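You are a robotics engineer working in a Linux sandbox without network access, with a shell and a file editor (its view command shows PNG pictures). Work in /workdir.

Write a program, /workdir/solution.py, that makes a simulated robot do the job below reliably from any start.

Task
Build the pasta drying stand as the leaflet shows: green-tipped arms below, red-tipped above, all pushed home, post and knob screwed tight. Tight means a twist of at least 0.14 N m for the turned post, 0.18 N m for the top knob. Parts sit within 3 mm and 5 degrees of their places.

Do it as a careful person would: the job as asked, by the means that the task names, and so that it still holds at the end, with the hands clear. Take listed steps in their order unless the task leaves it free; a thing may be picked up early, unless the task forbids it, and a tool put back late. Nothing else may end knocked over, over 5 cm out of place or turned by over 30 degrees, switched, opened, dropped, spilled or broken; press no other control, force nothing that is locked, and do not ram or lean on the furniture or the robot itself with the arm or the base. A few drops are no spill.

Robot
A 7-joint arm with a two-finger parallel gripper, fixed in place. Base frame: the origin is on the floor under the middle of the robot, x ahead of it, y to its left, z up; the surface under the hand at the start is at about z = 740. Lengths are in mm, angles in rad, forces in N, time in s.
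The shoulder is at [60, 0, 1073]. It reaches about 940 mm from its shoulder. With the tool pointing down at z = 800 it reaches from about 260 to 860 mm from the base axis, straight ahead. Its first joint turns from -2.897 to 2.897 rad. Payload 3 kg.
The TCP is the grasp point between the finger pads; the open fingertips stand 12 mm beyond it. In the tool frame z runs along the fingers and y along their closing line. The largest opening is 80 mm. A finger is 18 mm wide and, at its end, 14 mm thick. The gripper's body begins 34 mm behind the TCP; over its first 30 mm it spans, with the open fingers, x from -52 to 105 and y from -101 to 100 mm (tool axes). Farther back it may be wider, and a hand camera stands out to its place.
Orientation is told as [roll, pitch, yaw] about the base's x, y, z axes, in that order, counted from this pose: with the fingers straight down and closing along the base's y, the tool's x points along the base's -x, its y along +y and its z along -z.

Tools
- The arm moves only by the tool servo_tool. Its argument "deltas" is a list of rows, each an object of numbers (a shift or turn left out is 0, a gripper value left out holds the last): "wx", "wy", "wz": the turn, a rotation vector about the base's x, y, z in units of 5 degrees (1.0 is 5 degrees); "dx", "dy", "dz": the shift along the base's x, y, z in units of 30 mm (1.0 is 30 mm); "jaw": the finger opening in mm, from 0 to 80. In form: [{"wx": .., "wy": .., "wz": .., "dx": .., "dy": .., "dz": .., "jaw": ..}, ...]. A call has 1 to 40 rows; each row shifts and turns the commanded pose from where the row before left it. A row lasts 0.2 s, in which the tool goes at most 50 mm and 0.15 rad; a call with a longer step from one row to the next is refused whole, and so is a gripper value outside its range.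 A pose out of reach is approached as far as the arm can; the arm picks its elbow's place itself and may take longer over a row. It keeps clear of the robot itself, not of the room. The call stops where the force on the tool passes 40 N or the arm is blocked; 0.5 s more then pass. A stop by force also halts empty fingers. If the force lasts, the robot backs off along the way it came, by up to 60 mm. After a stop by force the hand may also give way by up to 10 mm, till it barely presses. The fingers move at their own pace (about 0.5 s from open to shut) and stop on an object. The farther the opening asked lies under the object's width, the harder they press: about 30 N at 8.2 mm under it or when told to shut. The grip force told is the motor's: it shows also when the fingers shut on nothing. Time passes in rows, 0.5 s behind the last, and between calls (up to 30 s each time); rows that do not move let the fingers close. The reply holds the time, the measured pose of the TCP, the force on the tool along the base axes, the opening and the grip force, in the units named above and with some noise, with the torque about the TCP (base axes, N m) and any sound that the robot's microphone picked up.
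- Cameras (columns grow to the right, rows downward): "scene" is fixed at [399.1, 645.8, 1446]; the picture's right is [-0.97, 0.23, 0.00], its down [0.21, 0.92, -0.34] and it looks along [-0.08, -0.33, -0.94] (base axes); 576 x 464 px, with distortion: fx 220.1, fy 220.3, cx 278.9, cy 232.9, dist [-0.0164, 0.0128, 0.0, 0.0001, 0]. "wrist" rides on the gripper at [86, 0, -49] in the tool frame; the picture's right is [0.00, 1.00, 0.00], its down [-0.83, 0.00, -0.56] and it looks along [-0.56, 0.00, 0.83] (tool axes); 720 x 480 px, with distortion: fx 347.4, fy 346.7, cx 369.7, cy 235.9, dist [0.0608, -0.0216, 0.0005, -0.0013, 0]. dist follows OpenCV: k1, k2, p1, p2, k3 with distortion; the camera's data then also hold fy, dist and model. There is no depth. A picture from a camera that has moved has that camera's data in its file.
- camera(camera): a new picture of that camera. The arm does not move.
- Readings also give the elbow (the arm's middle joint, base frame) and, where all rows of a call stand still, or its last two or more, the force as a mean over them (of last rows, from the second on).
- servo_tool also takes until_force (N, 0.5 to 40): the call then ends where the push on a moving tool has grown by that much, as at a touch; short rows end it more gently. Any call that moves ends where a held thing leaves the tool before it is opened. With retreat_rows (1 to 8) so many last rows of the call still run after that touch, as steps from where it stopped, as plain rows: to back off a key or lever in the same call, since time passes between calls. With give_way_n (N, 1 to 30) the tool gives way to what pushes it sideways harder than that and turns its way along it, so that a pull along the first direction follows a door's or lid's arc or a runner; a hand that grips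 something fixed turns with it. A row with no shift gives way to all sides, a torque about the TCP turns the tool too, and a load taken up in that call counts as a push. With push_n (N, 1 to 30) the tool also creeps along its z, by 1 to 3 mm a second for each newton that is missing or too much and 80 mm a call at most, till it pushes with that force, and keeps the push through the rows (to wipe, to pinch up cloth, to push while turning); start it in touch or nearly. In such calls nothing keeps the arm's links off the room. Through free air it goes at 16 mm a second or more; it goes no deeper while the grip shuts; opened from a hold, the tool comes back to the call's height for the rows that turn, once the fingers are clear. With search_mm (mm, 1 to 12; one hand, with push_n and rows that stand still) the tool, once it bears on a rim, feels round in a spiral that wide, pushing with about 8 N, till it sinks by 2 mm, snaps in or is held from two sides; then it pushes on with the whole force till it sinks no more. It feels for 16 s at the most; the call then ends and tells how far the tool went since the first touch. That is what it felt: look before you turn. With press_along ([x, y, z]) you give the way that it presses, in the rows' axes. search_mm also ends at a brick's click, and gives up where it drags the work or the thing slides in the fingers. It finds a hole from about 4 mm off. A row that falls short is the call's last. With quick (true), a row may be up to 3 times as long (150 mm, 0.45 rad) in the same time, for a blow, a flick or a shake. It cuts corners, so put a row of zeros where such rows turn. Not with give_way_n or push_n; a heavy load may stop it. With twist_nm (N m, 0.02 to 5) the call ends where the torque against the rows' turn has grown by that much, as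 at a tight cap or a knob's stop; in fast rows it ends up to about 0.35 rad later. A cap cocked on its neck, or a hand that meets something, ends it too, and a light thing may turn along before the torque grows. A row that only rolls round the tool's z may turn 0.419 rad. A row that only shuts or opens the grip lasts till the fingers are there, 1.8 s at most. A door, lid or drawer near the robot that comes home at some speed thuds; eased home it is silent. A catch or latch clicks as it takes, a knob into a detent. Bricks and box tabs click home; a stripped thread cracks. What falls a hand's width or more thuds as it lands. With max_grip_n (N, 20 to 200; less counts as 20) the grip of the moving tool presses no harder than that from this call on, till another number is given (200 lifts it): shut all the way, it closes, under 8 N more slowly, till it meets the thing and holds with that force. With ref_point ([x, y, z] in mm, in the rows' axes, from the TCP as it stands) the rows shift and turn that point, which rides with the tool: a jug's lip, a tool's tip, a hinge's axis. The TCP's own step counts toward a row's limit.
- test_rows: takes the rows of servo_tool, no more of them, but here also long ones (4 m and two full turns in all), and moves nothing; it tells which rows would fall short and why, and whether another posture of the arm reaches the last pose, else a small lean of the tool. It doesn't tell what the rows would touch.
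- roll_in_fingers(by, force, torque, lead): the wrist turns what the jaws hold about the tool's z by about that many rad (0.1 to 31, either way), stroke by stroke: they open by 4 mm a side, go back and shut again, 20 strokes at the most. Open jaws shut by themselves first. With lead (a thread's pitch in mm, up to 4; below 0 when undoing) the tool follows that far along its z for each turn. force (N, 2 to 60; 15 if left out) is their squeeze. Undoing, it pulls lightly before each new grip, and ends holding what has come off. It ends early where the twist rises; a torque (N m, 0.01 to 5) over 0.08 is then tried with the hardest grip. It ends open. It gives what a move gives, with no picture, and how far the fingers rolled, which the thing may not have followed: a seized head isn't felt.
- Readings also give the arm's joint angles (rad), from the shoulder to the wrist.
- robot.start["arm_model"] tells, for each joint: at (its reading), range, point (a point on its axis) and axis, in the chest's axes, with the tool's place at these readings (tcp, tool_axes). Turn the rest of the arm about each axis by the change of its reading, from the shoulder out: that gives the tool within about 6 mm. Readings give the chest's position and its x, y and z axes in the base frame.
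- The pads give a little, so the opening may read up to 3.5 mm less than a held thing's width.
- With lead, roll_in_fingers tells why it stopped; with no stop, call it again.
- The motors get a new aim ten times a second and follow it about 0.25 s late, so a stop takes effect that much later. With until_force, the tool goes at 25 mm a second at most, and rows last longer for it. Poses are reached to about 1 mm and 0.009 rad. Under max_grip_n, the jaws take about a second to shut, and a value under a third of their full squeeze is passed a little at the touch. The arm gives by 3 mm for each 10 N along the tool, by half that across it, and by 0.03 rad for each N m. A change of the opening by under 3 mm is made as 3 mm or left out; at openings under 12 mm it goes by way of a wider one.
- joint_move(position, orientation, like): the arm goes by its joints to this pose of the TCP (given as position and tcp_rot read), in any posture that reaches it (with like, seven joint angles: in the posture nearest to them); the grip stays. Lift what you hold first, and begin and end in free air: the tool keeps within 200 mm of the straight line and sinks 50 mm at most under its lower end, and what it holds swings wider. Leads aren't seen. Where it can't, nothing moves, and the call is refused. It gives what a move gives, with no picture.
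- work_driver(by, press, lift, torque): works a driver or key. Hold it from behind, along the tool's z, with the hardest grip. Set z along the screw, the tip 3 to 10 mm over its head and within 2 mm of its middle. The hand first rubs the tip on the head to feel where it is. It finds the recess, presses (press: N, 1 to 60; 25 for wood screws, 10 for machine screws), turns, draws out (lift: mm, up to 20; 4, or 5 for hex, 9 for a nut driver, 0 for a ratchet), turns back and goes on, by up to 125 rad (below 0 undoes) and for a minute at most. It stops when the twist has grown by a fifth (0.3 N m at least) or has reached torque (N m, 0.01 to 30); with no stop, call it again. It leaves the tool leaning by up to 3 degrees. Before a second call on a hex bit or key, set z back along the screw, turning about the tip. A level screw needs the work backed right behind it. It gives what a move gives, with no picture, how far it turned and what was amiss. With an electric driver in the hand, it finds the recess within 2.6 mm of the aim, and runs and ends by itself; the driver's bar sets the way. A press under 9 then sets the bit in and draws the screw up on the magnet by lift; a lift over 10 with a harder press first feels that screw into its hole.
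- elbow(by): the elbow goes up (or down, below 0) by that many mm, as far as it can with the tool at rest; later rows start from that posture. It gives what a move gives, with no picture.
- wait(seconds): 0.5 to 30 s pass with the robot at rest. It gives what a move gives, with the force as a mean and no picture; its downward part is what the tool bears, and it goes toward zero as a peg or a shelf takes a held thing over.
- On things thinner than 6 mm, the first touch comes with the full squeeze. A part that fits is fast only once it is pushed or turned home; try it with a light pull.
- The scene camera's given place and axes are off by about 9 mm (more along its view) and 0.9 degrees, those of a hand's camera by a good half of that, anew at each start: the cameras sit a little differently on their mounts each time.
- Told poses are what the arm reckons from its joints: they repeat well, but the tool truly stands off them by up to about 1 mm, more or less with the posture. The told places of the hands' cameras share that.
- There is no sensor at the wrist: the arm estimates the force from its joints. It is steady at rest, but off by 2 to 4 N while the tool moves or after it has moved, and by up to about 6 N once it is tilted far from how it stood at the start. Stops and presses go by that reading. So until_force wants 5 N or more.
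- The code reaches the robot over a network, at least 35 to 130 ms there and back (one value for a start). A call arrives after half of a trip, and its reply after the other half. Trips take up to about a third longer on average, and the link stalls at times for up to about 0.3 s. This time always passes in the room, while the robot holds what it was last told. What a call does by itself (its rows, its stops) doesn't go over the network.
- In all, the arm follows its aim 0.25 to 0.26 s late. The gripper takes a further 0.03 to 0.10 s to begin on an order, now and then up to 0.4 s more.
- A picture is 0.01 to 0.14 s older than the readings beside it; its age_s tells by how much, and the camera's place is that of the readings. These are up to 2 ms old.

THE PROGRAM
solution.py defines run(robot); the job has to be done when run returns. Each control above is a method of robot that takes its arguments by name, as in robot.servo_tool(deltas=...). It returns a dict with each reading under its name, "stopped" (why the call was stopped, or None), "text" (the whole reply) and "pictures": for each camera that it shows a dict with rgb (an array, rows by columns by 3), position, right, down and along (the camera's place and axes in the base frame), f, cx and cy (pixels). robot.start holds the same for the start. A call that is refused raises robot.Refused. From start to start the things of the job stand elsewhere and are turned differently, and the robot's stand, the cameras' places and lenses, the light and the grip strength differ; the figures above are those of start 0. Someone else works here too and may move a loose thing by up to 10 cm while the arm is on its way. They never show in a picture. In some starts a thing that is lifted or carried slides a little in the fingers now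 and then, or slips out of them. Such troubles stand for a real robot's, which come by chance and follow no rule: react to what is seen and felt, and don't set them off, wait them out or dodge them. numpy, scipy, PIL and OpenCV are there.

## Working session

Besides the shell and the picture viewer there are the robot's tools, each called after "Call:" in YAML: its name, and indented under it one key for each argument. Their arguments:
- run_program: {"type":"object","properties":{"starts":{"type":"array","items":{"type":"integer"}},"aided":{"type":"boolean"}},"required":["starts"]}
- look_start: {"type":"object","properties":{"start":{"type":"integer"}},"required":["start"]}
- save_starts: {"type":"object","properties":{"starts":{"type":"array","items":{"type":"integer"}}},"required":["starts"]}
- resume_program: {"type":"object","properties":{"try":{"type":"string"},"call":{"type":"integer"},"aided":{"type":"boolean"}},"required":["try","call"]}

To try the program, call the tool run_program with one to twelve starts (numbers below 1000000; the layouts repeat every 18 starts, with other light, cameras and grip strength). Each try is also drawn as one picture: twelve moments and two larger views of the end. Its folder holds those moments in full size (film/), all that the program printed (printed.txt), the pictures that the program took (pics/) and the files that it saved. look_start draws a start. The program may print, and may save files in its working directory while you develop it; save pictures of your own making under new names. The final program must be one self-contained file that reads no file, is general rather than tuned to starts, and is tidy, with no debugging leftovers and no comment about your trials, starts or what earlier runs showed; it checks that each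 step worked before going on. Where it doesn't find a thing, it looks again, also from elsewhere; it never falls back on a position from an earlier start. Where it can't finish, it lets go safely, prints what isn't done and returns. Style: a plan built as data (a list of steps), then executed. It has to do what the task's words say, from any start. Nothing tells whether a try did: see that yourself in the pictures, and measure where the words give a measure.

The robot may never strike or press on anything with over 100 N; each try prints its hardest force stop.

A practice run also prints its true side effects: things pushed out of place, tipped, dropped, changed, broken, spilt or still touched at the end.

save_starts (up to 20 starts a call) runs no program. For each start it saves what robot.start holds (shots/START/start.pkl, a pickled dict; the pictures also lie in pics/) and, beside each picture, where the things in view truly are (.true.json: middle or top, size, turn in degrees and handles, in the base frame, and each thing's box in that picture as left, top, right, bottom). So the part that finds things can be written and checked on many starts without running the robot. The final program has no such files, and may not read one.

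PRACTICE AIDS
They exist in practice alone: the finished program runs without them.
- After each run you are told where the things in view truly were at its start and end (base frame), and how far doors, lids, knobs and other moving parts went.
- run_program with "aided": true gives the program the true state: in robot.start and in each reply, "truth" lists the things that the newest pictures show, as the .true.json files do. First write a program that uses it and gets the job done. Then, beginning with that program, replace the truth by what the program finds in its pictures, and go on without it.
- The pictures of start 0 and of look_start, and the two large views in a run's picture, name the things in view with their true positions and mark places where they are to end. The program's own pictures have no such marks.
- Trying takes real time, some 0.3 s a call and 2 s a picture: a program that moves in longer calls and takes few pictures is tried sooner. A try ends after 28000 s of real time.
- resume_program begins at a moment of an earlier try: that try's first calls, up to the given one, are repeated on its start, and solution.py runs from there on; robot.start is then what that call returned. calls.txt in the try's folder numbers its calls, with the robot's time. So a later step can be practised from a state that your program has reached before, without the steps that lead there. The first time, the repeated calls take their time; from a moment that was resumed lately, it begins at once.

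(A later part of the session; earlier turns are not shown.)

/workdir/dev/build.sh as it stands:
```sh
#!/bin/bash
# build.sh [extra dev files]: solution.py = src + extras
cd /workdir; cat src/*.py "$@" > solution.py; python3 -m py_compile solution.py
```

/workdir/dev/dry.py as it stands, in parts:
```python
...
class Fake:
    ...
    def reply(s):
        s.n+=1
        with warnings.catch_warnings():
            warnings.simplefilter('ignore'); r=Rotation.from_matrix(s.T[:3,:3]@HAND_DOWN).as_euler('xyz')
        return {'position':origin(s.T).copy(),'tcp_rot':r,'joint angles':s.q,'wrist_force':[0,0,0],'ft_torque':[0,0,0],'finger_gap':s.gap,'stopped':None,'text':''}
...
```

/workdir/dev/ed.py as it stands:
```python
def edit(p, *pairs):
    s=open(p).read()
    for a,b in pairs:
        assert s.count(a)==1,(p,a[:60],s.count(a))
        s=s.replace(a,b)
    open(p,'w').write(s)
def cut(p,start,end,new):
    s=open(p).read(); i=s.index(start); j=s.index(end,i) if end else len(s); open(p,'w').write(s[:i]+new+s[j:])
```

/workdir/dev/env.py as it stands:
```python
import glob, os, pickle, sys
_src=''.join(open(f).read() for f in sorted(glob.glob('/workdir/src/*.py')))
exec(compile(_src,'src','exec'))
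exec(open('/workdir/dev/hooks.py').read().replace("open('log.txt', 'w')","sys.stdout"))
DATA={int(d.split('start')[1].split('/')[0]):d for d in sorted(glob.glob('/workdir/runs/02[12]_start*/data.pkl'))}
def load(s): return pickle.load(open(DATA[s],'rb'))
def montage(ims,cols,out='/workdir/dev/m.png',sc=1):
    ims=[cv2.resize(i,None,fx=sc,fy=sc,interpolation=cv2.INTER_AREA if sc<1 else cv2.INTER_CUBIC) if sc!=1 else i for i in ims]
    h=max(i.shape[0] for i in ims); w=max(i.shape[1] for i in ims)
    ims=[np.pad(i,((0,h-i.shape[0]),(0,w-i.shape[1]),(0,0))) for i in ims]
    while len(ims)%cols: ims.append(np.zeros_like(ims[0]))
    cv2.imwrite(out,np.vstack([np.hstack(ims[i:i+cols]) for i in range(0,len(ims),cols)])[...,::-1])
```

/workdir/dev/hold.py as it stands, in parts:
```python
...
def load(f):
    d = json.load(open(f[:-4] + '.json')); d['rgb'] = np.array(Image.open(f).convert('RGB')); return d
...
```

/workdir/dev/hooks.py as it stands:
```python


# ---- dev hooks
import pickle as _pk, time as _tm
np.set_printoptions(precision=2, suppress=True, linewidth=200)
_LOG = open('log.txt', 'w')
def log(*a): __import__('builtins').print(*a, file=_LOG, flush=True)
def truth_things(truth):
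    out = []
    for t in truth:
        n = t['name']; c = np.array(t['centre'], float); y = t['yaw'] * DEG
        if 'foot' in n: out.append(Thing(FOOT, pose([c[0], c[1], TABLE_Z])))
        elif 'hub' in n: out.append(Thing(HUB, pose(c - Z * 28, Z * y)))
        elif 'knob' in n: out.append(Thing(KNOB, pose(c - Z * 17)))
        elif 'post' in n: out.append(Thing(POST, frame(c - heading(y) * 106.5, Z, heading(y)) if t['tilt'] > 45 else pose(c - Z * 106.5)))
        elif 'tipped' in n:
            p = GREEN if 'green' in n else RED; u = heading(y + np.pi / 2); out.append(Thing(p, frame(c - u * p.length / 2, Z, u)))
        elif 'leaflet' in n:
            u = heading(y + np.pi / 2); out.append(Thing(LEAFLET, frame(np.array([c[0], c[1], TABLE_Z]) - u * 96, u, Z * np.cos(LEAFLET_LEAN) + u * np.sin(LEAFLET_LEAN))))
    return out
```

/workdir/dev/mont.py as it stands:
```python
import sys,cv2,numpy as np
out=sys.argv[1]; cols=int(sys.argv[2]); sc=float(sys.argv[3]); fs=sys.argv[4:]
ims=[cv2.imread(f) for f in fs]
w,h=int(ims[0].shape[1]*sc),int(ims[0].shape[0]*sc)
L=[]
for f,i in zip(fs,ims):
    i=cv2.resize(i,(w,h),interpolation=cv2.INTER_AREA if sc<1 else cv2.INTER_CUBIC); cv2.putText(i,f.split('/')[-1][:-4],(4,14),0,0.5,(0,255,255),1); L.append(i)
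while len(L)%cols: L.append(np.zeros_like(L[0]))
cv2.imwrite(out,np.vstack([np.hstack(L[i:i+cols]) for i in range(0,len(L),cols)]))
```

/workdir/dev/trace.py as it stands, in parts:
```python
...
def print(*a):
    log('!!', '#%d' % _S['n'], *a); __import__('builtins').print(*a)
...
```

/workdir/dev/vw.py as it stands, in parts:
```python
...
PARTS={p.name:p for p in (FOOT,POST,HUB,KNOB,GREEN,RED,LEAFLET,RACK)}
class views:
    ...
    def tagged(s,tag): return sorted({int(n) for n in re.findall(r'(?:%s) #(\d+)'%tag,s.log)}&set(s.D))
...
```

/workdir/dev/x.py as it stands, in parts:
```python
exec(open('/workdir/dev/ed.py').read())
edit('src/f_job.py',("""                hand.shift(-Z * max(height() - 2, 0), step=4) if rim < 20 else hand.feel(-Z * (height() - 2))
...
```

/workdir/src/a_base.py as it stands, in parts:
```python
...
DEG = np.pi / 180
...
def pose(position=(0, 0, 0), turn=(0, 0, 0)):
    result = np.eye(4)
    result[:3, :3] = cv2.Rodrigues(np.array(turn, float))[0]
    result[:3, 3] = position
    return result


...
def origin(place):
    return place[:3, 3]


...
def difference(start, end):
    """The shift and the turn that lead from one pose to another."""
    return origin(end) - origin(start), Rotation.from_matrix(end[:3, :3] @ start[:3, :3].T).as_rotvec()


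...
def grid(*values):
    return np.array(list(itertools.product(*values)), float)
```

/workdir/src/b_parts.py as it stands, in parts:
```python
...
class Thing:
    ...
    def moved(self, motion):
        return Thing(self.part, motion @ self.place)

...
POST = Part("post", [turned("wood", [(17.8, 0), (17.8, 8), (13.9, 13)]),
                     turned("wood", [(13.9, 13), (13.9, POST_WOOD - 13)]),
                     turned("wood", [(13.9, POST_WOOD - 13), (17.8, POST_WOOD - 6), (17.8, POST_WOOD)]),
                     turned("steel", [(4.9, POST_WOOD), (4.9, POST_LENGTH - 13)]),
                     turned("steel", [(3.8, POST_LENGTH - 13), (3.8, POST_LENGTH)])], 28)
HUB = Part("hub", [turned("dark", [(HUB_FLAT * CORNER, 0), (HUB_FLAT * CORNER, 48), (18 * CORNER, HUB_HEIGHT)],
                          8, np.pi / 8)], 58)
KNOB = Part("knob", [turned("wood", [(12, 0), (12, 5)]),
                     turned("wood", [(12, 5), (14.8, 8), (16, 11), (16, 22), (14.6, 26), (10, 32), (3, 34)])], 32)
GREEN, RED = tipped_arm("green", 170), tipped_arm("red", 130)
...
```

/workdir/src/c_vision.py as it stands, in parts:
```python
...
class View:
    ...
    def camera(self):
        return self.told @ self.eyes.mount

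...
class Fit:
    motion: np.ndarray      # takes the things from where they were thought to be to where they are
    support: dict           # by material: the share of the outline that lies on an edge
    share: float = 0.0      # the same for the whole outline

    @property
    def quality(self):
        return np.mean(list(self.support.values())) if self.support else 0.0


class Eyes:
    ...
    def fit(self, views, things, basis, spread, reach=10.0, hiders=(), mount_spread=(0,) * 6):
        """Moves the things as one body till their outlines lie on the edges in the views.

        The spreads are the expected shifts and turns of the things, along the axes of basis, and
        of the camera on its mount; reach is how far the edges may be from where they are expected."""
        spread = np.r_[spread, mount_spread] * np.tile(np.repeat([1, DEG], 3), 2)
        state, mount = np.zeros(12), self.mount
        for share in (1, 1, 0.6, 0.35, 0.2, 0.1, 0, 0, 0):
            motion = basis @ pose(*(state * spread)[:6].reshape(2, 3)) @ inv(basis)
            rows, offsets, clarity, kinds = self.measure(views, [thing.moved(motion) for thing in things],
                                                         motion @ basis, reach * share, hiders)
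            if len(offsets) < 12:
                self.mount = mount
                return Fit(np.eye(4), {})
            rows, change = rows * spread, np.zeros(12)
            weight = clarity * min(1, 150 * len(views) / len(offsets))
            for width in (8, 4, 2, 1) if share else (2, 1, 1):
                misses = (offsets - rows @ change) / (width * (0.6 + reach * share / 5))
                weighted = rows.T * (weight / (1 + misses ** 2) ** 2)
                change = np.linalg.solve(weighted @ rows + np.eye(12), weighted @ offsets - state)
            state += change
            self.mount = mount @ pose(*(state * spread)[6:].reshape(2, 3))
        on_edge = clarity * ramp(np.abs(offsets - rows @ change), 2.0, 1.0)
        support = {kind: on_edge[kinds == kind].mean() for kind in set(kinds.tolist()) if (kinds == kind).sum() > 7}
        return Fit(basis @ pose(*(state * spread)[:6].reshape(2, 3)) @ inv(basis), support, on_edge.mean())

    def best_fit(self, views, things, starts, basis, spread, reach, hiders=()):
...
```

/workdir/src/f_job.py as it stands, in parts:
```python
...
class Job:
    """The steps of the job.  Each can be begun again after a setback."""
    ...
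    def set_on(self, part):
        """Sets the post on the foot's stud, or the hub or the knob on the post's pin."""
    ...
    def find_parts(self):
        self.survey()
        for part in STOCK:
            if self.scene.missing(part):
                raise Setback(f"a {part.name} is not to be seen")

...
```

```bash
cd /workdir && cat > /tmp/probe6.py <<'EOF'
def run(robot):
    job = Job(robot); hand = job.hand
    job.find_parts()
    note = hand.note
    def n(reply):
        note(reply); d = difference(hand.aim, hand.place)
        print('p', origin(hand.place), 'off aim', d[0], np.degrees(d[1]), 'F', hand.force, 'J', hand.joints, 'elb', reply['elbow'], reply['stopped'], [l for l in reply['text'].split('\n') if 'short' in l or 'reach' in l])
    lower = job.lower
    def lo(*a):
        print('J', hand.joints, hand.kinematics.low, hand.kinematics.high); hand.note = n; lower(*a)
    job.lower = lo
    try: job.set_on(POST)
    except Setback as e: print(e)
EOF
dev/build.sh dev/hooks.py /tmp/probe6.py
```

```text
(no output)
```

Call:
run_program:
  starts: [441]
  aided: true

```text
start 441: the program ran to its end; ended at 65 s after 46 calls; force stops 0; side effects: none; picture: runs/068_start441/film.png
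truly, at the start (base frame, mm): marble foot middle [325.0, 458.0, 758.0], turned 136.0 degrees; arm hub middle [578.0, 557.0, 768.0], turned -74.0 degrees; long green-tipped arm middle [157.0, 784.0, 764.0], turned -45.0 degrees; long green-tipped arm middle [187.0, 754.0, 764.0], turned -45.0 degrees; long green-tipped arm middle [216.0, 724.0, 764.0], turned -45.0 degrees; long green-tipped arm middle [246.0, 694.0, 764.0], turned -45.0 degrees; short red-tipped arm middle [624.0, 317.0, 764.0], turned -45.0 degrees; short red-tipped arm middle [653.0, 287.0, 764.0], turned -45.0 degrees; short red-tipped arm middle [683.0, 258.0, 764.0], turned -45.0 degrees; short red-tipped arm middle [713.0, 228.0, 764.0], turned -45.0 degrees; turned post middle [437.0, 635.0, 758.0], turned -10.0 degrees; top knob middle [514.0, 312.0, 757.0], turned -138.0 degrees
truly, at the end (base frame, mm): marble foot middle [324.0, 458.0, 758.0], turned 136.0 degrees; arm hub middle [578.0, 557.0, 768.0], turned -74.0 degrees; long green-tipped arm middle [157.0, 784.0, 764.0], turned -45.0 degrees; long green-tipped arm middle [187.0, 754.0, 764.0], turned -45.0 degrees; long green-tipped arm middle [216.0, 724.0, 764.0], turned -45.0 degrees; long green-tipped arm middle [246.0, 694.0, 764.0], turned -45.0 degrees; short red-tipped arm middle [624.0, 317.0, 764.0], turned -45.0 degrees; short red-tipped arm middle [653.0, 287.0, 764.0], turned -45.0 degrees; short red-tipped arm middle [683.0, 258.0, 764.0], turned -45.0 degrees; short red-tipped arm middle [713.0, 228.0, 764.0], turned -45.0 degrees; turned post middle [324.0, 458.0, 874.0], turned 120.0 degrees; top knob middle [514.0, 312.0, 757.0], turned -138.0 degrees
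J [ 1.36  0.9   0.03  1.47 -0.9   2.13 -0.56] [-2.86 -1.73 -2.86  0.1  -2.86 -0.58 -3.65] [2.86 1.73 2.86 3.04 2.86 3.12 2.08]
p [324.  459.3 879. ] off aim [-0.42  0.54  0.02] [-0.14 -0.09  0.22] F [-1.3 -1.2 -1.8] J [ 1.36  0.97  0.03  1.43 -0.89  2.11 -0.53] elb [123.1, 300.9, 1182.1] None []
p [324.1 458.4 872.7] off aim [-0.32 -0.36  0.22] [-0.14 -0.1   0.22] F [-0.6 -1.1 -2. ] J [ 1.36  0.99  0.03  1.42 -0.88  2.11 -0.53] elb [124.1, 302.0, 1178.9] None []
p [324.  458.7 868.9] off aim [-0.42 -0.06  0.13] [-0.14 -0.1   0.22] F [-2.5 -1.3 -1.2] J [ 1.36  0.99  0.03  1.42 -0.88  2.1  -0.53] elb [124.0, 303.0, 1175.8] None []
p [324.4 458.1 867.7] off aim [0. 0. 0.] [0. 0. 0.] F [-1.3 -1.2 -0.5] J [ 1.35  1.    0.03  1.42 -0.88  2.1  -0.52] elb [124.0, 303.0, 1175.8] stopped in row 4: the force on the tool changed by as much as was asked; the commanded pose now lies on the row's line, as far along as the tool got []
p [324.5 459.1 867.4] off aim [ 0.1  1.  -0.3] [0. 0. 0.] F [-2.  -1.1 -0.4] J [ 1.36  1.    0.03  1.41 -0.88  2.1  -0.53] elb [123.9, 304.0, 1175.0] None []
p [288.6 519.1 867.4] off aim [-0.69  0.44 -0.3 ] [-0.01  0.11  0.  ] F [ 0.3 -0.9 -0.8] J [ 1.44  1.2   0.02  1.04 -0.89  2.25 -0.64] elb [100.0, 321.9, 1111.9] None []
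p [288.8 518.9 867.5] off aim [-0.49  0.24 -0.2 ] [-0. -0. -0.] F [ 0.2 -0.7 -0.9] J [ 1.44  1.2   0.02  1.05 -0.89  2.25 -0.64] elb [100.0, 321.9, 1111.9] None []
p [288.9 518.8 901.1] off aim [-0.39  0.14 -0.6 ] [-0.03  0.11  0.06] F [-0.5 -1.3 -2.8] J [ 1.44  1.11  0.02  1.11 -0.9   2.27 -0.66] elb [99.0, 317.7, 1138.1] None []
```

```bash
cd /workdir && cat > solution.py <<'EOF'
def run(robot):
    print(robot.start["text"][:900])
    r = robot.camera(camera="wrist")
    print([(t["name"], t["centre"], t["tilt"]) for t in r.get("truth", []) if "post" in t["name"] or "foot" in t["name"]])
EOF
```

```text
(no output)
```

Call:
resume_program:
  try: "067_start441"
  call: 42
  aided: true

```text
start 441: the program ran to its end; ended at 75 s after 1 calls; force stops 0; side effects: pasta post is still touched; picture: runs/069_start441/film.png
truly, at the start (base frame, mm): marble foot middle [325.0, 458.0, 758.0], turned 136.0 degrees; arm hub middle [578.0, 557.0, 768.0], turned -74.0 degrees; long green-tipped arm middle [157.0, 784.0, 764.0], turned -45.0 degrees; long green-tipped arm middle [187.0, 754.0, 764.0], turned -45.0 degrees; long green-tipped arm middle [216.0, 724.0, 764.0], turned -45.0 degrees; long green-tipped arm middle [246.0, 694.0, 764.0], turned -45.0 degrees; short red-tipped arm middle [624.0, 317.0, 764.0], turned -45.0 degrees; short red-tipped arm middle [653.0, 287.0, 764.0], turned -45.0 degrees; short red-tipped arm middle [683.0, 258.0, 764.0], turned -45.0 degrees; short red-tipped arm middle [713.0, 228.0, 764.0], turned -45.0 degrees; turned post middle [437.0, 635.0, 758.0], turned -10.0 degrees; top knob middle [514.0, 312.0, 757.0], turned -138.0 degrees
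truly, at the end (base frame, mm): marble foot middle [325.0, 458.0, 758.0], turned 136.0 degrees; arm hub middle [578.0, 557.0, 768.0], turned -74.0 degrees; long green-tipped arm middle [157.0, 784.0, 764.0], turned -45.0 degrees; long green-tipped arm middle [187.0, 754.0, 764.0], turned -45.0 degrees; long green-tipped arm middle [216.0, 724.0, 764.0], turned -45.0 degrees; long green-tipped arm middle [246.0, 694.0, 764.0], turned -45.0 degrees; short red-tipped arm middle [624.0, 317.0, 764.0], turned -45.0 degrees; short red-tipped arm middle [653.0, 287.0, 764.0], turned -45.0 degrees; short red-tipped arm middle [683.0, 258.0, 764.0], turned -45.0 degrees; short red-tipped arm middle [713.0, 228.0, 764.0], turned -45.0 degrees; turned post middle [330.0, 449.0, 907.0], turned 120.0 degrees; top knob middle [514.0, 312.0, 757.0], turned -138.0 degrees
t: 74.3
position: [329.9, 448.9, 901.0]
tcp_rot: [-0.023, 1.367, 2.075]
wrist_force: [-1.7, -0.9, -1.1]
ft_torque: [-0.29, -0.18, 0.51]
finger_gap: 27.0
finger_force: 36.9
joint angles: [1.288, 0.78, 0.066, 1.602, -0.827, 1.943, -0.501]
elbow: [133.0, 271.1, 1240.0]
joints allow a turn about the tool's z of: [3.142, -3.316]
chest position: [0.1, 0.0, 1073.0]
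chest axes: [[1.0, 0.0, 0.0], [0.0, 1.0, 0.0], [0.0, 0.0, 1.0]]
[('marble foot', [325.0, 458.0, 758.0], 0), ('turned post', [330.0, 449.0, 907.0], 12)]
```

Call:
resume_program:
  try: "067_start441"
  call: 45
  aided: true

```text
start 441: the program ran to its end; ended at 79 s after 1 calls; force stops 0; side effects: pasta post is still touched; picture: runs/070_start441/film.png
truly, at the start (base frame, mm): marble foot middle [325.0, 458.0, 758.0], turned 136.0 degrees; arm hub middle [578.0, 557.0, 768.0], turned -74.0 degrees; long green-tipped arm middle [157.0, 784.0, 764.0], turned -45.0 degrees; long green-tipped arm middle [187.0, 754.0, 764.0], turned -45.0 degrees; long green-tipped arm middle [216.0, 724.0, 764.0], turned -45.0 degrees; long green-tipped arm middle [246.0, 694.0, 764.0], turned -45.0 degrees; short red-tipped arm middle [624.0, 317.0, 764.0], turned -45.0 degrees; short red-tipped arm middle [653.0, 287.0, 764.0], turned -45.0 degrees; short red-tipped arm middle [683.0, 258.0, 764.0], turned -45.0 degrees; short red-tipped arm middle [713.0, 228.0, 764.0], turned -45.0 degrees; turned post middle [437.0, 635.0, 758.0], turned -10.0 degrees; top knob middle [514.0, 312.0, 757.0], turned -138.0 degrees
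truly, at the end (base frame, mm): marble foot middle [325.0, 458.0, 758.0], turned 136.0 degrees; arm hub middle [578.0, 557.0, 768.0], turned -74.0 degrees; long green-tipped arm middle [157.0, 784.0, 764.0], turned -45.0 degrees; long green-tipped arm middle [187.0, 754.0, 764.0], turned -45.0 degrees; long green-tipped arm middle [216.0, 724.0, 764.0], turned -45.0 degrees; long green-tipped arm middle [246.0, 694.0, 764.0], turned -45.0 degrees; short red-tipped arm middle [624.0, 317.0, 764.0], turned -45.0 degrees; short red-tipped arm middle [653.0, 287.0, 764.0], turned -45.0 degrees; short red-tipped arm middle [683.0, 258.0, 764.0], turned -45.0 degrees; short red-tipped arm middle [713.0, 228.0, 764.0], turned -45.0 degrees; turned post middle [331.0, 448.0, 887.0], turned 120.0 degrees; top knob middle [514.0, 312.0, 757.0], turned -138.0 degrees
t: 78.8
position: [330.5, 448.2, 881.1]
tcp_rot: [0.01, 1.362, 2.107]
wrist_force: [-1.0, -0.2, -0.9]
ft_torque: [-0.22, -0.2, 0.5]
finger_gap: 27.0
finger_force: 36.9
joint angles: [1.283, 0.817, 0.068, 1.59, -0.824, 1.922, -0.489]
elbow: [136.0, 276.1, 1229.0]
joints allow a turn about the tool's z of: [3.142, -3.316]
chest position: [0.1, 0.0, 1073.0]
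chest axes: [[1.0, 0.0, 0.0], [0.0, 1.0, 0.0], [0.0, 0.0, 1.0]]
[('marble foot', [325.0, 458.0, 758.0], 0), ('turned post', [331.0, 448.0, 887.0], 12)]
```

```bash
cd /workdir && sed -i 's/^if __name__ == .__main__.:/if os.environ.get("CLEAR"): CLEAR_FIT = float(os.environ["CLEAR"])\nif __name__ == "__main__":/' dev/hold.py && CLEAR=0.9 python3 dev/hold.py 067_start441 29 42 51 && python3 dev/mont.py /tmp/m.png 2 1 /tmp/hold_42.png /tmp/hold_51.png
```

```text
mount [-2.96 -3.62 15.91] [-0.   -1.01 -0.68]
held [-99.7   -0.     0.54] [ 1. -0. -0.]
   fit spread (6, 0.7, 3, 0, 0, 0.5) n 1 shift [ 0.26 -0.01  0.73] turn [-0.   -0.    0.27] share 0.73 {'wood': np.float64(0.72), 'steel': np.float64(0.75)}
   fit spread (6, 0.7, 3, 0, 4, 0.5) n 1 shift [ 0.37 -0.13 -0.24] turn [ 0.   -1.32  0.45] share 0.75 {'wood': np.float64(0.72), 'steel': np.float64(0.79)}
   fit spread (6, 0.7, 3, 0, 0, 0.5) n 48 shift [ 0.23 -0.04  0.79] turn [-0.   -0.    0.33] share 0.74 {'wood': np.float64(0.72), 'steel': np.float64(0.76)}
   fit spread (6, 0.7, 3, 0, 4, 0.5) n 48 shift [ 0.32 -0.11  0.04] turn [ 0.05 -1.06  0.45] share 0.76 {'wood': np.float64(0.73), 'steel': np.float64(0.79)}
42 (array([ 0.26, -0.49,  0.73]), array([-0.  , -0.  ,  0.27]))
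   fit spread (6, 0.7, 3, 0, 0, 0.5) n 1 shift [0.32 0.31 0.64] turn [-0.  -0.  -0.1] share 0.75 {'wood': np.float64(0.58), 'steel': np.float64(0.96)}
   fit spread (6, 0.7, 3, 0, 4, 0.5) n 1 shift [0.29 0.33 0.75] turn [-0.    0.14 -0.13] share 0.75 {'wood': np.float64(0.58), 'steel': np.float64(0.95)}
   fit spread (6, 0.7, 3, 0, 0, 0.5) n 48 shift [-23.56  -0.36  -5.7 ] turn [ 0.04 12.   -0.36] share 0.89 {'steel': np.float64(0.89)}
   fit spread (6, 0.7, 3, 0, 4, 0.5) n 48 shift [-23.66  -0.37  -6.1 ] turn [ 0.04 11.77 -0.36] share 0.89 {'steel': np.float64(0.89)}
51 (array([-21.45,   0.26,  14.22]), array([ 0.04, 11.77, -0.36]))
```

View /tmp/m.png

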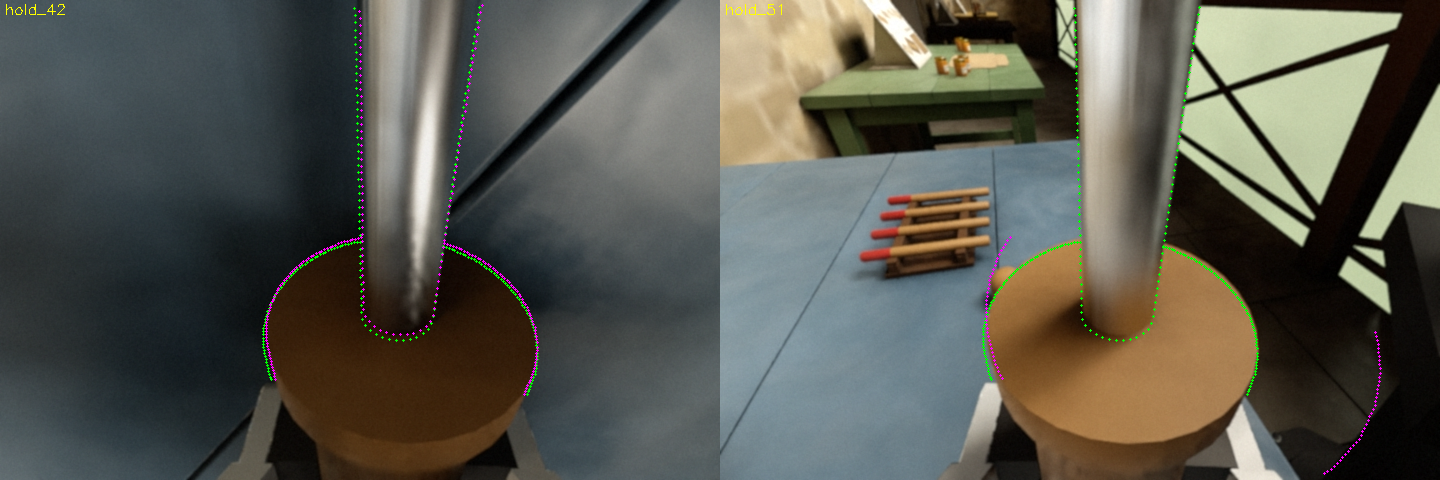

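```bash
cd /workdir && sed -n 80,130p dev/trace.py; ls -la runs/*/*.pkl | awk '{print $5, $9}' | tail -60; ls dev; free -g; df -h /workdir /tmp | tail -2
```

```text
    t, h = _near(thing), [t for t in _S['truth'] if 'hub' in t['name']]
    return round(norm((np.array(t['centre']) - h[0]['centre'])[:2]) - thing.part.length / 2 - 8, 1) if t and h else None
import glob as _glob
_PARTS = {p.name: p for p in (FOOT, POST, HUB, KNOB, GREEN, RED, LEAFLET, RACK)}
def _state(job):
    s = job.scene; L = lambda ts: [(t.part.name, t.place) for t in ts]
    return dict(mount=job.eyes.mount, seat=job.eyes.seat, balance=job.eyes.balance, aim=job.hand.aim, stand=s.stand, table=s.table, sweeps=s.sweeps, built=L(s.built), loose=L(s.loose), leaflet=L(s.leaflet), racks=[(k.name, t.place) for k, t in s.racks.items()])
def _restore(job, d):
    s = job.scene; L = lambda ts: [Thing(_PARTS[n], p) for n, p in ts]
    job.eyes.mount, job.eyes.seat, job.eyes.balance, job.hand.aim, s.stand, s.table, s.sweeps = (d[k] for k in ('mount', 'seat', 'balance', 'aim', 'stand', 'table', 'sweeps'))
    job.eyes.calibrated = True; s.built, s.loose, s.leaflet, s.racks = L(d['built']), L(d['loose']), L(d['leaflet']), {_PARTS[n]: Thing(RACK, p) for n, p in d['racks']}
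_carry = carry_out
def carry_out(job, step, troubles):
    _S['job'] = job; t0 = _tm.process_time(); log('==', step.name, '#%d' % _S['n'], 't', _t())
    _S.setdefault('states', {})[step.name] = (_S['n'], _state(job)); _pk.dump(_S['states'], open('states.pkl', 'wb'))
    if globals().get('RESUME') and not _S.get('resumed'):
        _restore(job, _pk.load(open(_glob.glob('/workdir/runs/%s/states.pkl' % RESUME[0])[0], 'rb'))[RESUME[1]][1]); _S['resumed'] = True
    if globals().get('STOP_AT') == step.name: return False
    return _carry(job, step, troubles)
def print(*a):
    log('!!', '#%d' % _S['n'], *a); __import__('builtins').print(*a)
_run = run
def run(robot):
    if globals().get('RESUME'):
        model = _pk.load(open(_glob.glob('/workdir/runs/%s/model.pkl' % RESUME[0])[0], 'rb'))
        robot.start = dict(robot.wait(seconds=0.5), arm_model=model, pictures=robot.camera(camera='wrist')['pictures'])
        _S['n'] = _pk.load(open(_glob.glob('/workdir/runs/%s/states.pkl' % RESUME[0])[0], 'rb'))[RESUME[1]][0] + 2
        del PLAN[:[s.name for s in PLAN].index(RESUME[1])]
    _pk.dump(robot.start['arm_model'], open('model.pkl', 'wb'))
    try: _run(_Robot(robot))
    except Exception: log(_tb.format_exc()); raise
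    finally:
        log('end', _t(), 'cpu %.0f' % _tm.process_time())
        for v in _S['views']: v['pic'] = dict(v['pic'], rgb=cv2.imencode('.png', v['pic']['rgb'])[1])
        _pk.dump(_S['views'], open('views.pkl', 'wb'))
51531531 runs/046_start304/views.pkl
877 runs/046_start305/model.pkl
14547 runs/046_start305/states.pkl
63053559 runs/046_start305/views.pkl
877 runs/047_start305/model.pkl
19052 runs/047_start305/states.pkl
61284922 runs/047_start305/views.pkl
877 runs/047_start308/model.pkl
17641 runs/047_start308/states.pkl
53727010 runs/047_start308/views.pkl
877 runs/047_start313/model.pkl
20865 runs/047_start313/states.pkl
74154106 runs/047_start313/views.pkl
877 runs/047_start316/model.pkl
19535 runs/047_start316/states.pkl
101381340 runs/047_start316/views.pkl
877 runs/047_start318/model.pkl
17641 runs/047_start318/states.pkl
41720204 runs/047_start318/views.pkl
877 runs/047_start322/model.pkl
19554 runs/047_start322/states.pkl
58132770 runs/047_start322/views.pkl
877 runs/048_start322/model.pkl
1146 runs/048_start322/states.pkl
10291723 runs/048_start322/views.pkl
877 runs/049_start316/model.pkl
1148 runs/049_start316/states.pkl
12758673 runs/049_start316/views.pkl
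877 runs/050_start316/model.pkl
11109 runs/050_start316/states.pkl
33908262 runs/050_start316/views.pkl
877 runs/051_start324/model.pkl
17689 runs/051_start324/states.pkl
47554336 runs/051_start324/views.pkl
877 runs/051_start325/model.pkl
19474 runs/051_start325/states.pkl
51244824 runs/051_start325/views.pkl
877 runs/051_start327/model.pkl
19453 runs/051_start327/states.pkl
46312274 runs/051_start327/views.pkl
877 runs/051_start328/model.pkl
17625 runs/051_start328/states.pkl
52294695 runs/051_start328/views.pkl
877 runs/051_start329/model.pkl
17199 runs/051_start329/states.pkl
46258569 runs/051_start329/views.pkl
877 runs/051_start330/model.pkl
17649 runs/051_start330/states.pkl
38786444 runs/051_start330/views.pkl
877 runs/051_start332/model.pkl
19236 runs/051_start332/states.pkl
55393583 runs/051_start332/views.pkl
877 runs/051_start333/model.pkl
17199 runs/051_start333/states.pkl
35621547 runs/051_start333/views.pkl
877 runs/051_start335/model.pkl
1133 runs/051_start335/states.pkl
877 runs/051_start338/model.pkl
17656 runs/051_start338/states.pkl
49113526 runs/051_start338/views.pkl
build.sh
camlist.py
cap.sh
capture.py
col.py
d2.sh
dl.sh
drop.py
drop_arms.py
drops.py
dry.py
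ed.py
env.py
final.py
gather.py
hold.py
hooks.py
k1.py
last.sh
lay.png
lay.py
lay2.py
lg.sh
lib0.py
lib1.py
m.png
m2.png
m408.png
m426.png
m430.png
m430b.png
measure.py
mk_probe.sh
mont.py
o1.txt
o2.txt
off.py
pin413.png
probe.py
replay.py
sc0.png
sc1.png
short.py
snap0.pkl
snap1.pkl
snap10.pkl
snap11.pkl
snap12.pkl
snap13.pkl
snap14.pkl
snap15.pkl
snap16.pkl
snap17.pkl
snap2.pkl
snap3.pkl
snap4.pkl
snap5.pkl
snap6.pkl
snap7.pkl
snap8.pkl
snap9.pkl
t_cal.py
t_dims.py
t_dims2.py
t_find.py
t_first.py
t_foot.py
t_hold.py
t_hole.py
t_pin.py
t_reach.py
t_reach2.py
t_reach3.py
t_short.py
t_stand.py
trace.py
vw.py
wr0.png
wr1.png
x.py
               total        used        free      shared  buff/cache   available
Mem:               3           0           3           0           0           3
Swap:              0           0           0
/dev/vda        252G   13G   70G  15% /
/dev/vda        252G   13G   70G  15% /
```

```bash
cd /workdir && cat dev/vw.py dev/t_hold.py dev/t_stand.py; ls runs/*/views.pkl | wc -l; ls runs/*/views.pkl | cut -d/ -f2 | tr '\n' ' '; grep -n "\.share\|best_fit" src/*.py
```

```text
exec(open('/workdir/dev/env.py').read())
PARTS={p.name:p for p in (FOOT,POST,HUB,KNOB,GREEN,RED,LEAFLET,RACK)}
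class views:
    def __init__(s,run): s.D={d['n']:d for d in pickle.load(open(glob.glob(f'/workdir/runs/{run}/views.pkl')[0],'rb'))}; s.log=open(glob.glob(f'/workdir/runs/{run}/log.txt')[0]).read()
    def __iter__(s): return iter(s.D)
    def tagged(s,tag): return sorted({int(n) for n in re.findall(r'(?:%s) #(\d+)'%tag,s.log)}&set(s.D))
    def __getitem__(s,n):
        d=s.D[n]
        eyes=Eyes.__new__(Eyes); eyes.balance=d.get('balance',np.ones(3,np.float32)); eyes.mount=d['mount']; pic=dict(d['pic'],rgb=cv2.imdecode(d['pic']['rgb'],1))
        held=d['held'] and Thing(PARTS[d['held'][0]],d['held'][1])
        v=View(pic,eyes,d['tool'],[Thing(fingers(d['gap']),d['tool'])]+([held.moved(d['tool'])] if held else []))
        v.d=d; v.held=held; v.standing=[Thing(PARTS[n],d['stand']@p) for n,p in d['built']]; return v
def scene_of(v):
    sc=Scene.__new__(Scene); sc.eyes=v.eyes; sc.built=[Thing(PARTS[a],p) for a,p in v.d['built']]; sc.stand=v.d['stand'].copy(); return sc
def draw(view,things,im=None,col=(255,255,0),sc=1):
    im=cv2.resize(view.rgb.astype(np.uint8),None,fx=sc,fy=sc,interpolation=cv2.INTER_CUBIC) if im is None else im
    bodies=[(t,p) for t in things+[h for h in view.hand_things if h.part not in [t.part for t in things]] for p in t.part.pieces]
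    for t in things:
        for p in t.part.pieces:
            P,n=view.outline(t,p,bodies)
            if len(P):
                for u in view.project(P): cv2.circle(im,tuple(int(round((x+.5)*sc-.5)) for x in u),0,col)
    return im
exec(open('/workdir/dev/vw.py').read())
import types
for run in sys.argv[1:]:
    V=views(run); out=[]
    for n in V.tagged('hold|seen_hold|foot'):
        v=V[n]
        if not v.held: continue
        sc=scene_of(v); sc.hand=types.SimpleNamespace(held=v.held)
        q=[0]; fit=v.eyes.fit
        def spy(*a,**k):
            f=fit(*a,**k); q[0]=max(q[0],f.share); return f
        v.eyes.fit=spy
        seen=sc.seen_hold(v)
        if seen is None: out.append('%d none q%.2f'%(n,q[0])); continue
        d=origin(seen)-origin(v.held.place)
        if v.held.offset(seen)>2 or q[0]<.7: out.append('%d%s %s q%.2f off%.1f'%(n,'c' if origin(v.tool)[2]<800 else '',v.held.part.name[:3],q[0],v.held.offset(seen))+(' %s p%.0f'%(np.round(d).astype(int),difference(v.held.place,seen)[1][1]/DEG) if v.held.offset(seen)>2.5 else ''))
    print(run,' | '.join(out))
exec(open('/workdir/dev/vw.py').read())
for run in sys.argv[1:]:
    V=views(run); out=[]
    for n in V.tagged('gauge'):
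        v=V[n]; sc=scene_of(v); hub=[t for t in v.d['truth'] if 'hub' in t['name']][0]
        try: sc.fit_stand([v],10)
        except Setback: out.append('%d fail'%n); continue
        out.append('%d %.1f %.1f'%(n,norm(origin(sc.stand)[:2]-hub['centre'][:2]),wrap(bearing(axis(sc.stand,0))/DEG-hub['yaw'],90)))
    print(run,' | '.join(out))
83
023_start3 024_start3 027_start2 027_start3 027_start7 027_start8 028_start0 028_start1 028_start10 028_start11 028_start4 028_start5 028_start8 028_start9 034_start0 034_start10 034_start11 034_start4 034_start5 034_start8 035_start0 035_start10 035_start2 035_start6 036_start12 036_start13 036_start14 036_start15 036_start16 036_start17 036_start4 036_start8 037_start1 037_start12 037_start17 037_start4 038_start14 038_start3 038_start7 038_start9 039_start104 039_start107 039_start108 039_start110 039_start111 039_start113 040_start112 040_start114 040_start115 040_start116 040_start117 040_start118 040_start120 040_start122 041_start199 041_start203 041_start206 041_start211 045_start110 046_start300 046_start301 046_start302 046_start303 046_start304 046_start305 047_start305 047_start308 047_start313 047_start316 047_start318 047_start322 048_start322 049_start316 050_start316 051_start324 051_start325 051_start327 051_start328 051_start329 051_start330 051_start332 051_start333 051_start338 src/c_vision.py:216:    def best_fit(self, views, things, starts, basis, spread, reach, hiders=()):
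src/c_vision.py:220:        return max((Fit(fit.motion @ start, fit.support, fit.share) for fit, start in zip(fits, starts)),
src/c_vision.py:221:                   key=lambda fit: fit.share)
src/e_scene.py:169:        fit = self.eyes.best_fit(views, things, [about(origin(self.stand), Z * turn * DEG) for turn in turns],
src/e_scene.py:173:            fit = self.eyes.best_fit(views, things, [pose(toward * nudge) @ fit.motion for nudge in (0, -5, 5)],
src/e_scene.py:221:            slid, swung = (self.eyes.best_fit([view], [held], starts, view.tool, (6, 0.7, 3, 0, pitch, 0.5), reach)
src/e_scene.py:223:            has_swung = norm(difference(np.eye(4), swung.motion)[1]) > 2 * DEG and swung.share > slid.share - 0.02
src/e_scene.py:227:        if best.share < CLEAR_FIT:
src/e_scene.py:229:            if far.share > best.share + 0.12:
src/e_scene.py:233:        return inv(view.tool) @ best.motion @ held.place if best.share > least else None
src/e_scene.py:255:        fit = self.eyes.best_fit([view], [thing], starts, view.tool, (2, 3, 2, 3, 2, 3), 4)
```

```bash
cd /workdir && python3 - <<'EOF'
exec(open('dev/ed.py').read())
edit('src/c_vision.py',
 ('''    share: float = 0.0      # the same for the whole outline
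''', '''    share: float = 0.0      # the same for the whole outline
    size: int = 0           # the number of points on the outline
'''),
 ('''        return Fit(basis @ pose(*(state * spread)[:6].reshape(2, 3)) @ inv(basis), support, on_edge.mean())
''', '''        motion = basis @ pose(*(state * spread)[:6].reshape(2, 3)) @ inv(basis)
        return Fit(motion, support, on_edge.mean(), len(on_edge))
'''))
EOF
cat dev/env.py; cat > dev/g_hold.py <<'EOF'
exec(open('/workdir/dev/vw.py').read())
import types
KEY = {POST: 'post', HUB: 'hub', KNOB: 'knob', GREEN: 'green', RED: 'red'}
for run in sys.argv[1:]:
    V = views(run); out = []
    for n in V.tagged('hold|seen_hold'):
        v = V[n]
        if not v.held: continue
        held = v.held.moved(v.tool)
        c = [t for t in v.d['truth'] if KEY[held.part] in t['name']]
        t = min(c, key=lambda t: norm(np.array(t['centre']) - held.middle)) if c else None
        def fits(slides, reach):
            res = []
            for pitch in (0, 4):
                r = []
                for x, z, p in slides:
                    start = v.tool @ pose((x, 0, z), Y * p * DEG) @ inv(v.tool)
                    f = v.eyes.fit([v], [held.moved(start)], v.tool, (6, .7, 3, 0, pitch, .5), reach)
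                    r.append((f.motion @ start, f.support, f.share, f.size))
                res.append(r)
            return res
        near = fits([(0, 0, 0)], 10)
        far = fits(grid((0, -12, 12, -24), (0, -6, 6, 14), (0, -12, 12)), 6) if held.part is POST or near[0][0][2] < 0.8 else None
        out.append(dict(run=run, n=n, part=held.part.name, place=held.place, tool=v.tool, truth=t, near=near, far=far))
    pickle.dump(out, open(f'/tmp/gh_{run}.pkl', 'wb')); print(run, len(out), sum(o['far'] is not None for o in out), flush=True)
EOF
time (ls runs/*/views.pkl | cut -d/ -f2 | grep -E '^0(39|40|41|46|47|50|51)' | OMP_NUM_THREADS=1 OPENBLAS_NUM_THREADS=1 timeout 570 xargs -P 2 -n 1 python3 dev/g_hold.py)
```

```text
import glob, os, pickle, sys
_src=''.join(open(f).read() for f in sorted(glob.glob('/workdir/src/*.py')))
exec(compile(_src,'src','exec'))
exec(open('/workdir/dev/hooks.py').read().replace("open('log.txt', 'w')","sys.stdout"))
DATA={int(d.split('start')[1].split('/')[0]):d for d in sorted(glob.glob('/workdir/runs/02[12]_start*/data.pkl'))}
def load(s): return pickle.load(open(DATA[s],'rb'))
def montage(ims,cols,out='/workdir/dev/m.png',sc=1):
    ims=[cv2.resize(i,None,fx=sc,fy=sc,interpolation=cv2.INTER_AREA if sc<1 else cv2.INTER_CUBIC) if sc!=1 else i for i in ims]
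    h=max(i.shape[0] for i in ims); w=max(i.shape[1] for i in ims)
    ims=[np.pad(i,((0,h-i.shape[0]),(0,w-i.shape[1]),(0,0))) for i in ims]
    while len(ims)%cols: ims.append(np.zeros_like(ims[0]))
    cv2.imwrite(out,np.vstack([np.hstack(ims[i:i+cols]) for i in range(0,len(ims),cols)])[...,::-1])
039_start107 29 4
039_start104 29 6
039_start108 28 4
039_start111 28 4
039_start110 37 14
039_start113 28 8
040_start112 28 6
040_start114 28 2
040_start115 28 6
040_start116 28 6
040_start117 28 4
040_start118 28 4
040_start120 28 3
040_start122 29 2
041_start199 33 5
041_start203 40 5
041_start206 47 14
041_start211 39 14
046_start300 28 6
046_start301 28 4
046_start302 28 6
046_start303 28 3
046_start305 25 3
046_start304 28 4
047_start305 31 3
047_start308 28 4
047_start313 34 4
047_start316 34 6
047_start318 28 6
050_start316 26 0
051_start324 28 4
047_start322 36 13
051_start327 28 2
051_start325 30 6
051_start328 28 4
051_start329 28 6
051_start332 34 4
051_start330 28 12
051_start338 28 4
051_start333 28 9
real	6m30.798s
user	12m37.229s
sys	0m4.845s
```

```bash
cd /workdir && cat > dev/e_hold.py <<'EOF'
exec(open('/workdir/dev/vw.py').read())
R = [o for f in sorted(glob.glob('/tmp/gh_*.pkl')) for o in pickle.load(open(f, 'rb'))]
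def err(o, m):
    t = Thing(PARTS[o['part']], m @ o['place']); return norm(t.middle - o['truth']['centre']) if o['truth'] else np.nan
def desc(o, f):
    m = inv(o['tool']) @ f[0] @ o['tool']
    return 'sh %.2f n %3d err %4.1f (x %.0f z %.0f p %.0f)' % (f[2], f[3], err(o, f[0]), origin(m)[0], origin(m)[2], difference(np.eye(4), m)[1][1] / DEG)
if __name__ == '__main__':
  for o in R:
    if o['far'] is None: continue
    near = o['near'][0][0]; allf = o['far'][0] + o['far'][1]
    a = max(allf, key=lambda f: f[2]); b = max(allf, key=lambda f: f[3] * (f[2] - 0.5))
    e = [err(o, f[0]) for f in (near, a, b)]
    if (max(e) > 3 and (a[2] > near[2] + 0.04 or e[0] > 3)):
        print(o['run'][:3], o['run'][9:], o['n'], o['part'][:4], 'was %.1f' % err(o, np.eye(4)), '| near', desc(o, near), '| share', desc(o, a), '| sum', desc(o, b))
  print(len(R), sum(o['far'] is not None for o in R))
EOF
python3 dev/e_hold.py
```

```text
039 104 30 post was 0.7 | near sh 0.58 n 278 err  1.1 (x 0 z 0 p -0) | share sh 0.67 n 274 err  4.2 (x -0 z -5 p -8) | sum sh 0.67 n 274 err  4.2 (x -0 z -5 p -8)
039 104 524 red- was 7.1 | near sh 0.66 n 111 err  5.1 (x -5 z 6 p -0) | share sh 0.97 n 125 err  1.3 (x -0 z 6 p 8) | sum sh 0.97 n 125 err  1.3 (x -0 z 6 p 8)
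039 104 582 red- was 0.8 | near sh 0.44 n 132 err  2.4 (x 2 z -1 p 0) | share sh 0.56 n  65 err 24.7 (x -26 z -1 p -0) | sum sh 0.56 n  65 err 24.7 (x -26 z -1 p -0)
039 107 556 red- was 1.7 | near sh 0.67 n  43 err  1.6 (x 1 z -1 p 0) | share sh 0.73 n  44 err  4.2 (x 3 z -2 p 2) | sum sh 0.72 n  46 err  2.0 (x -3 z 0 p -4)
039 108 38 post was 2.5 | near sh 0.88 n 321 err  3.0 (x 0 z 1 p -0) | share sh 0.90 n 311 err  2.7 (x 0 z -1 p -2) | sum sh 0.90 n 311 err  2.7 (x 0 z -1 p -2)
039 108 154 knob was 0.9 | near sh 0.68 n  66 err  1.2 (x 0 z 0 p -0) | share sh 0.77 n  42 err 12.0 (x 7 z -9 p 12) | sum sh 0.69 n  65 err  1.0 (x 0 z 0 p 1)
039 111 31 post was 0.9 | near sh 0.70 n 306 err  1.4 (x 0 z 1 p -0) | share sh 0.79 n 119 err 29.3 (x -27 z -10 p 12) | sum sh 0.77 n 308 err  1.1 (x 0 z -0 p -3)
040 112 161 knob was 1.4 | near sh 0.46 n  93 err  1.6 (x -1 z 1 p 0) | share sh 0.51 n  95 err  3.6 (x -3 z 2 p 8) | sum sh 0.51 n  95 err  3.6 (x -3 z 2 p 8)
040 117 129 hub was 0.9 | near sh 0.49 n 148 err  6.3 (x -3 z 6 p -0) | share sh 0.77 n 128 err  1.6 (x -0 z 1 p -0) | sum sh 0.77 n 128 err  1.6 (x -0 z 1 p -0)
041 206 788 red- was 1.0 | near sh 0.57 n  53 err  1.3 (x -0 z 1 p -0) | share sh 0.79 n  17 err 18.5 (x 6 z -7 p -12) | sum sh 0.62 n  50 err  4.5 (x 3 z -1 p 4)
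041 206 830 red- was 0.4 | near sh 0.64 n  52 err  1.6 (x 2 z 0 p 0) | share sh 0.68 n  46 err  9.4 (x 9 z -4 p 7) | sum sh 0.68 n  48 err  8.6 (x 8 z -4 p 7)
041 206 837 red- was 0.9 | near sh 0.61 n  52 err  1.2 (x 0 z 1 p -0) | share sh 0.92 n  17 err 18.9 (x 7 z -7 p -12) | sum sh 0.92 n  17 err 18.9 (x 7 z -7 p -12)
041 211 381 gree was 0.3 | near sh 0.73 n 272 err  1.8 (x 0 z 2 p -0) | share sh 0.79 n 266 err  3.5 (x 0 z -4 p -5) | sum sh 0.79 n 266 err  3.5 (x 0 z -4 p -5)
041 211 471 gree was 0.8 | near sh 0.53 n 184 err  0.9 (x -0 z 0 p -0) | share sh 0.58 n 151 err 11.5 (x 12 z 0 p -12) | sum sh 0.57 n 221 err  7.6 (x -1 z 5 p -4)
041 211 615 red- was 1.4 | near sh 0.63 n  40 err  2.1 (x 1 z 0 p 0) | share sh 1.00 n  17 err 16.2 (x 5 z -5 p -12) | sum sh 1.00 n  18 err 13.0 (x 1 z -2 p -12)
1205 224
```

```bash
cd /workdir && cat > /tmp/e2.py <<'EOF'
__name__ = 'm'; exec(open('/workdir/dev/e_hold.py').read())
def decide(o, rule):
    def best(fs):
        ref = {'old': 1, 'median': 0.9 * np.median([f[3] for f in fs]), 'near': 0.7 * o['near'][0][0][3], 'near8': 0.8 * o['near'][0][0][3], 'first': 0.75 * fs[0][3]}[rule]
        return max(((f[0], f[1], f[2] * min(1, f[3] / max(ref, 1)), f[3]) for f in fs), key=lambda f: f[2])
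    def fit(rs):
        slid, swung = best(rs[0]), best(rs[1])
        return swung if norm(difference(np.eye(4), swung[0])[1]) > 2 * DEG and swung[2] > slid[2] - 0.02 else slid
    b = fit(o['near'])
    if o['far'] and b[2] < 0.8:
        far = fit(o['far'])
        if far[2] > b[2] + 0.12: b = far
        elif o['part'] in ('hub', 'knob'): b = (np.eye(4), *b[1:])
    return b[0] if b[2] > 0.6 else np.eye(4)
for rule in ('old', 'median', 'near', 'near8', 'first'):
    bad = [(o['run'], o['n'], o['part'][:4], round(err(o, np.eye(4)), 1), round(err(o, decide(o, rule)), 1)) for o in R if err(o, decide(o, rule)) > 3.5]
    print(rule, len(bad), [' '.join(map(str, b)) for b in bad])
print('real slides:', [(o['run'], o['n'], o['part'][:4], round(float(err(o, np.eye(4))), 1), round(float(err(o, decide(o, 'first'))), 1)) for o in R if err(o, np.eye(4)) > 3.5])
EOF
python3 /tmp/e2.py
```

```text
old 3 ['041_start206 788 red- 1.0 18.5', '041_start206 837 red- 0.9 18.9', '041_start211 615 red- 1.4 16.4']
median 0 []
near 0 []
near8 0 []
first 0 []
real slides: [('039_start104', 524, 'red-', 7.1, 1.2), ('050_start316', 561, 'red-', 11.5, 2.4)]
```

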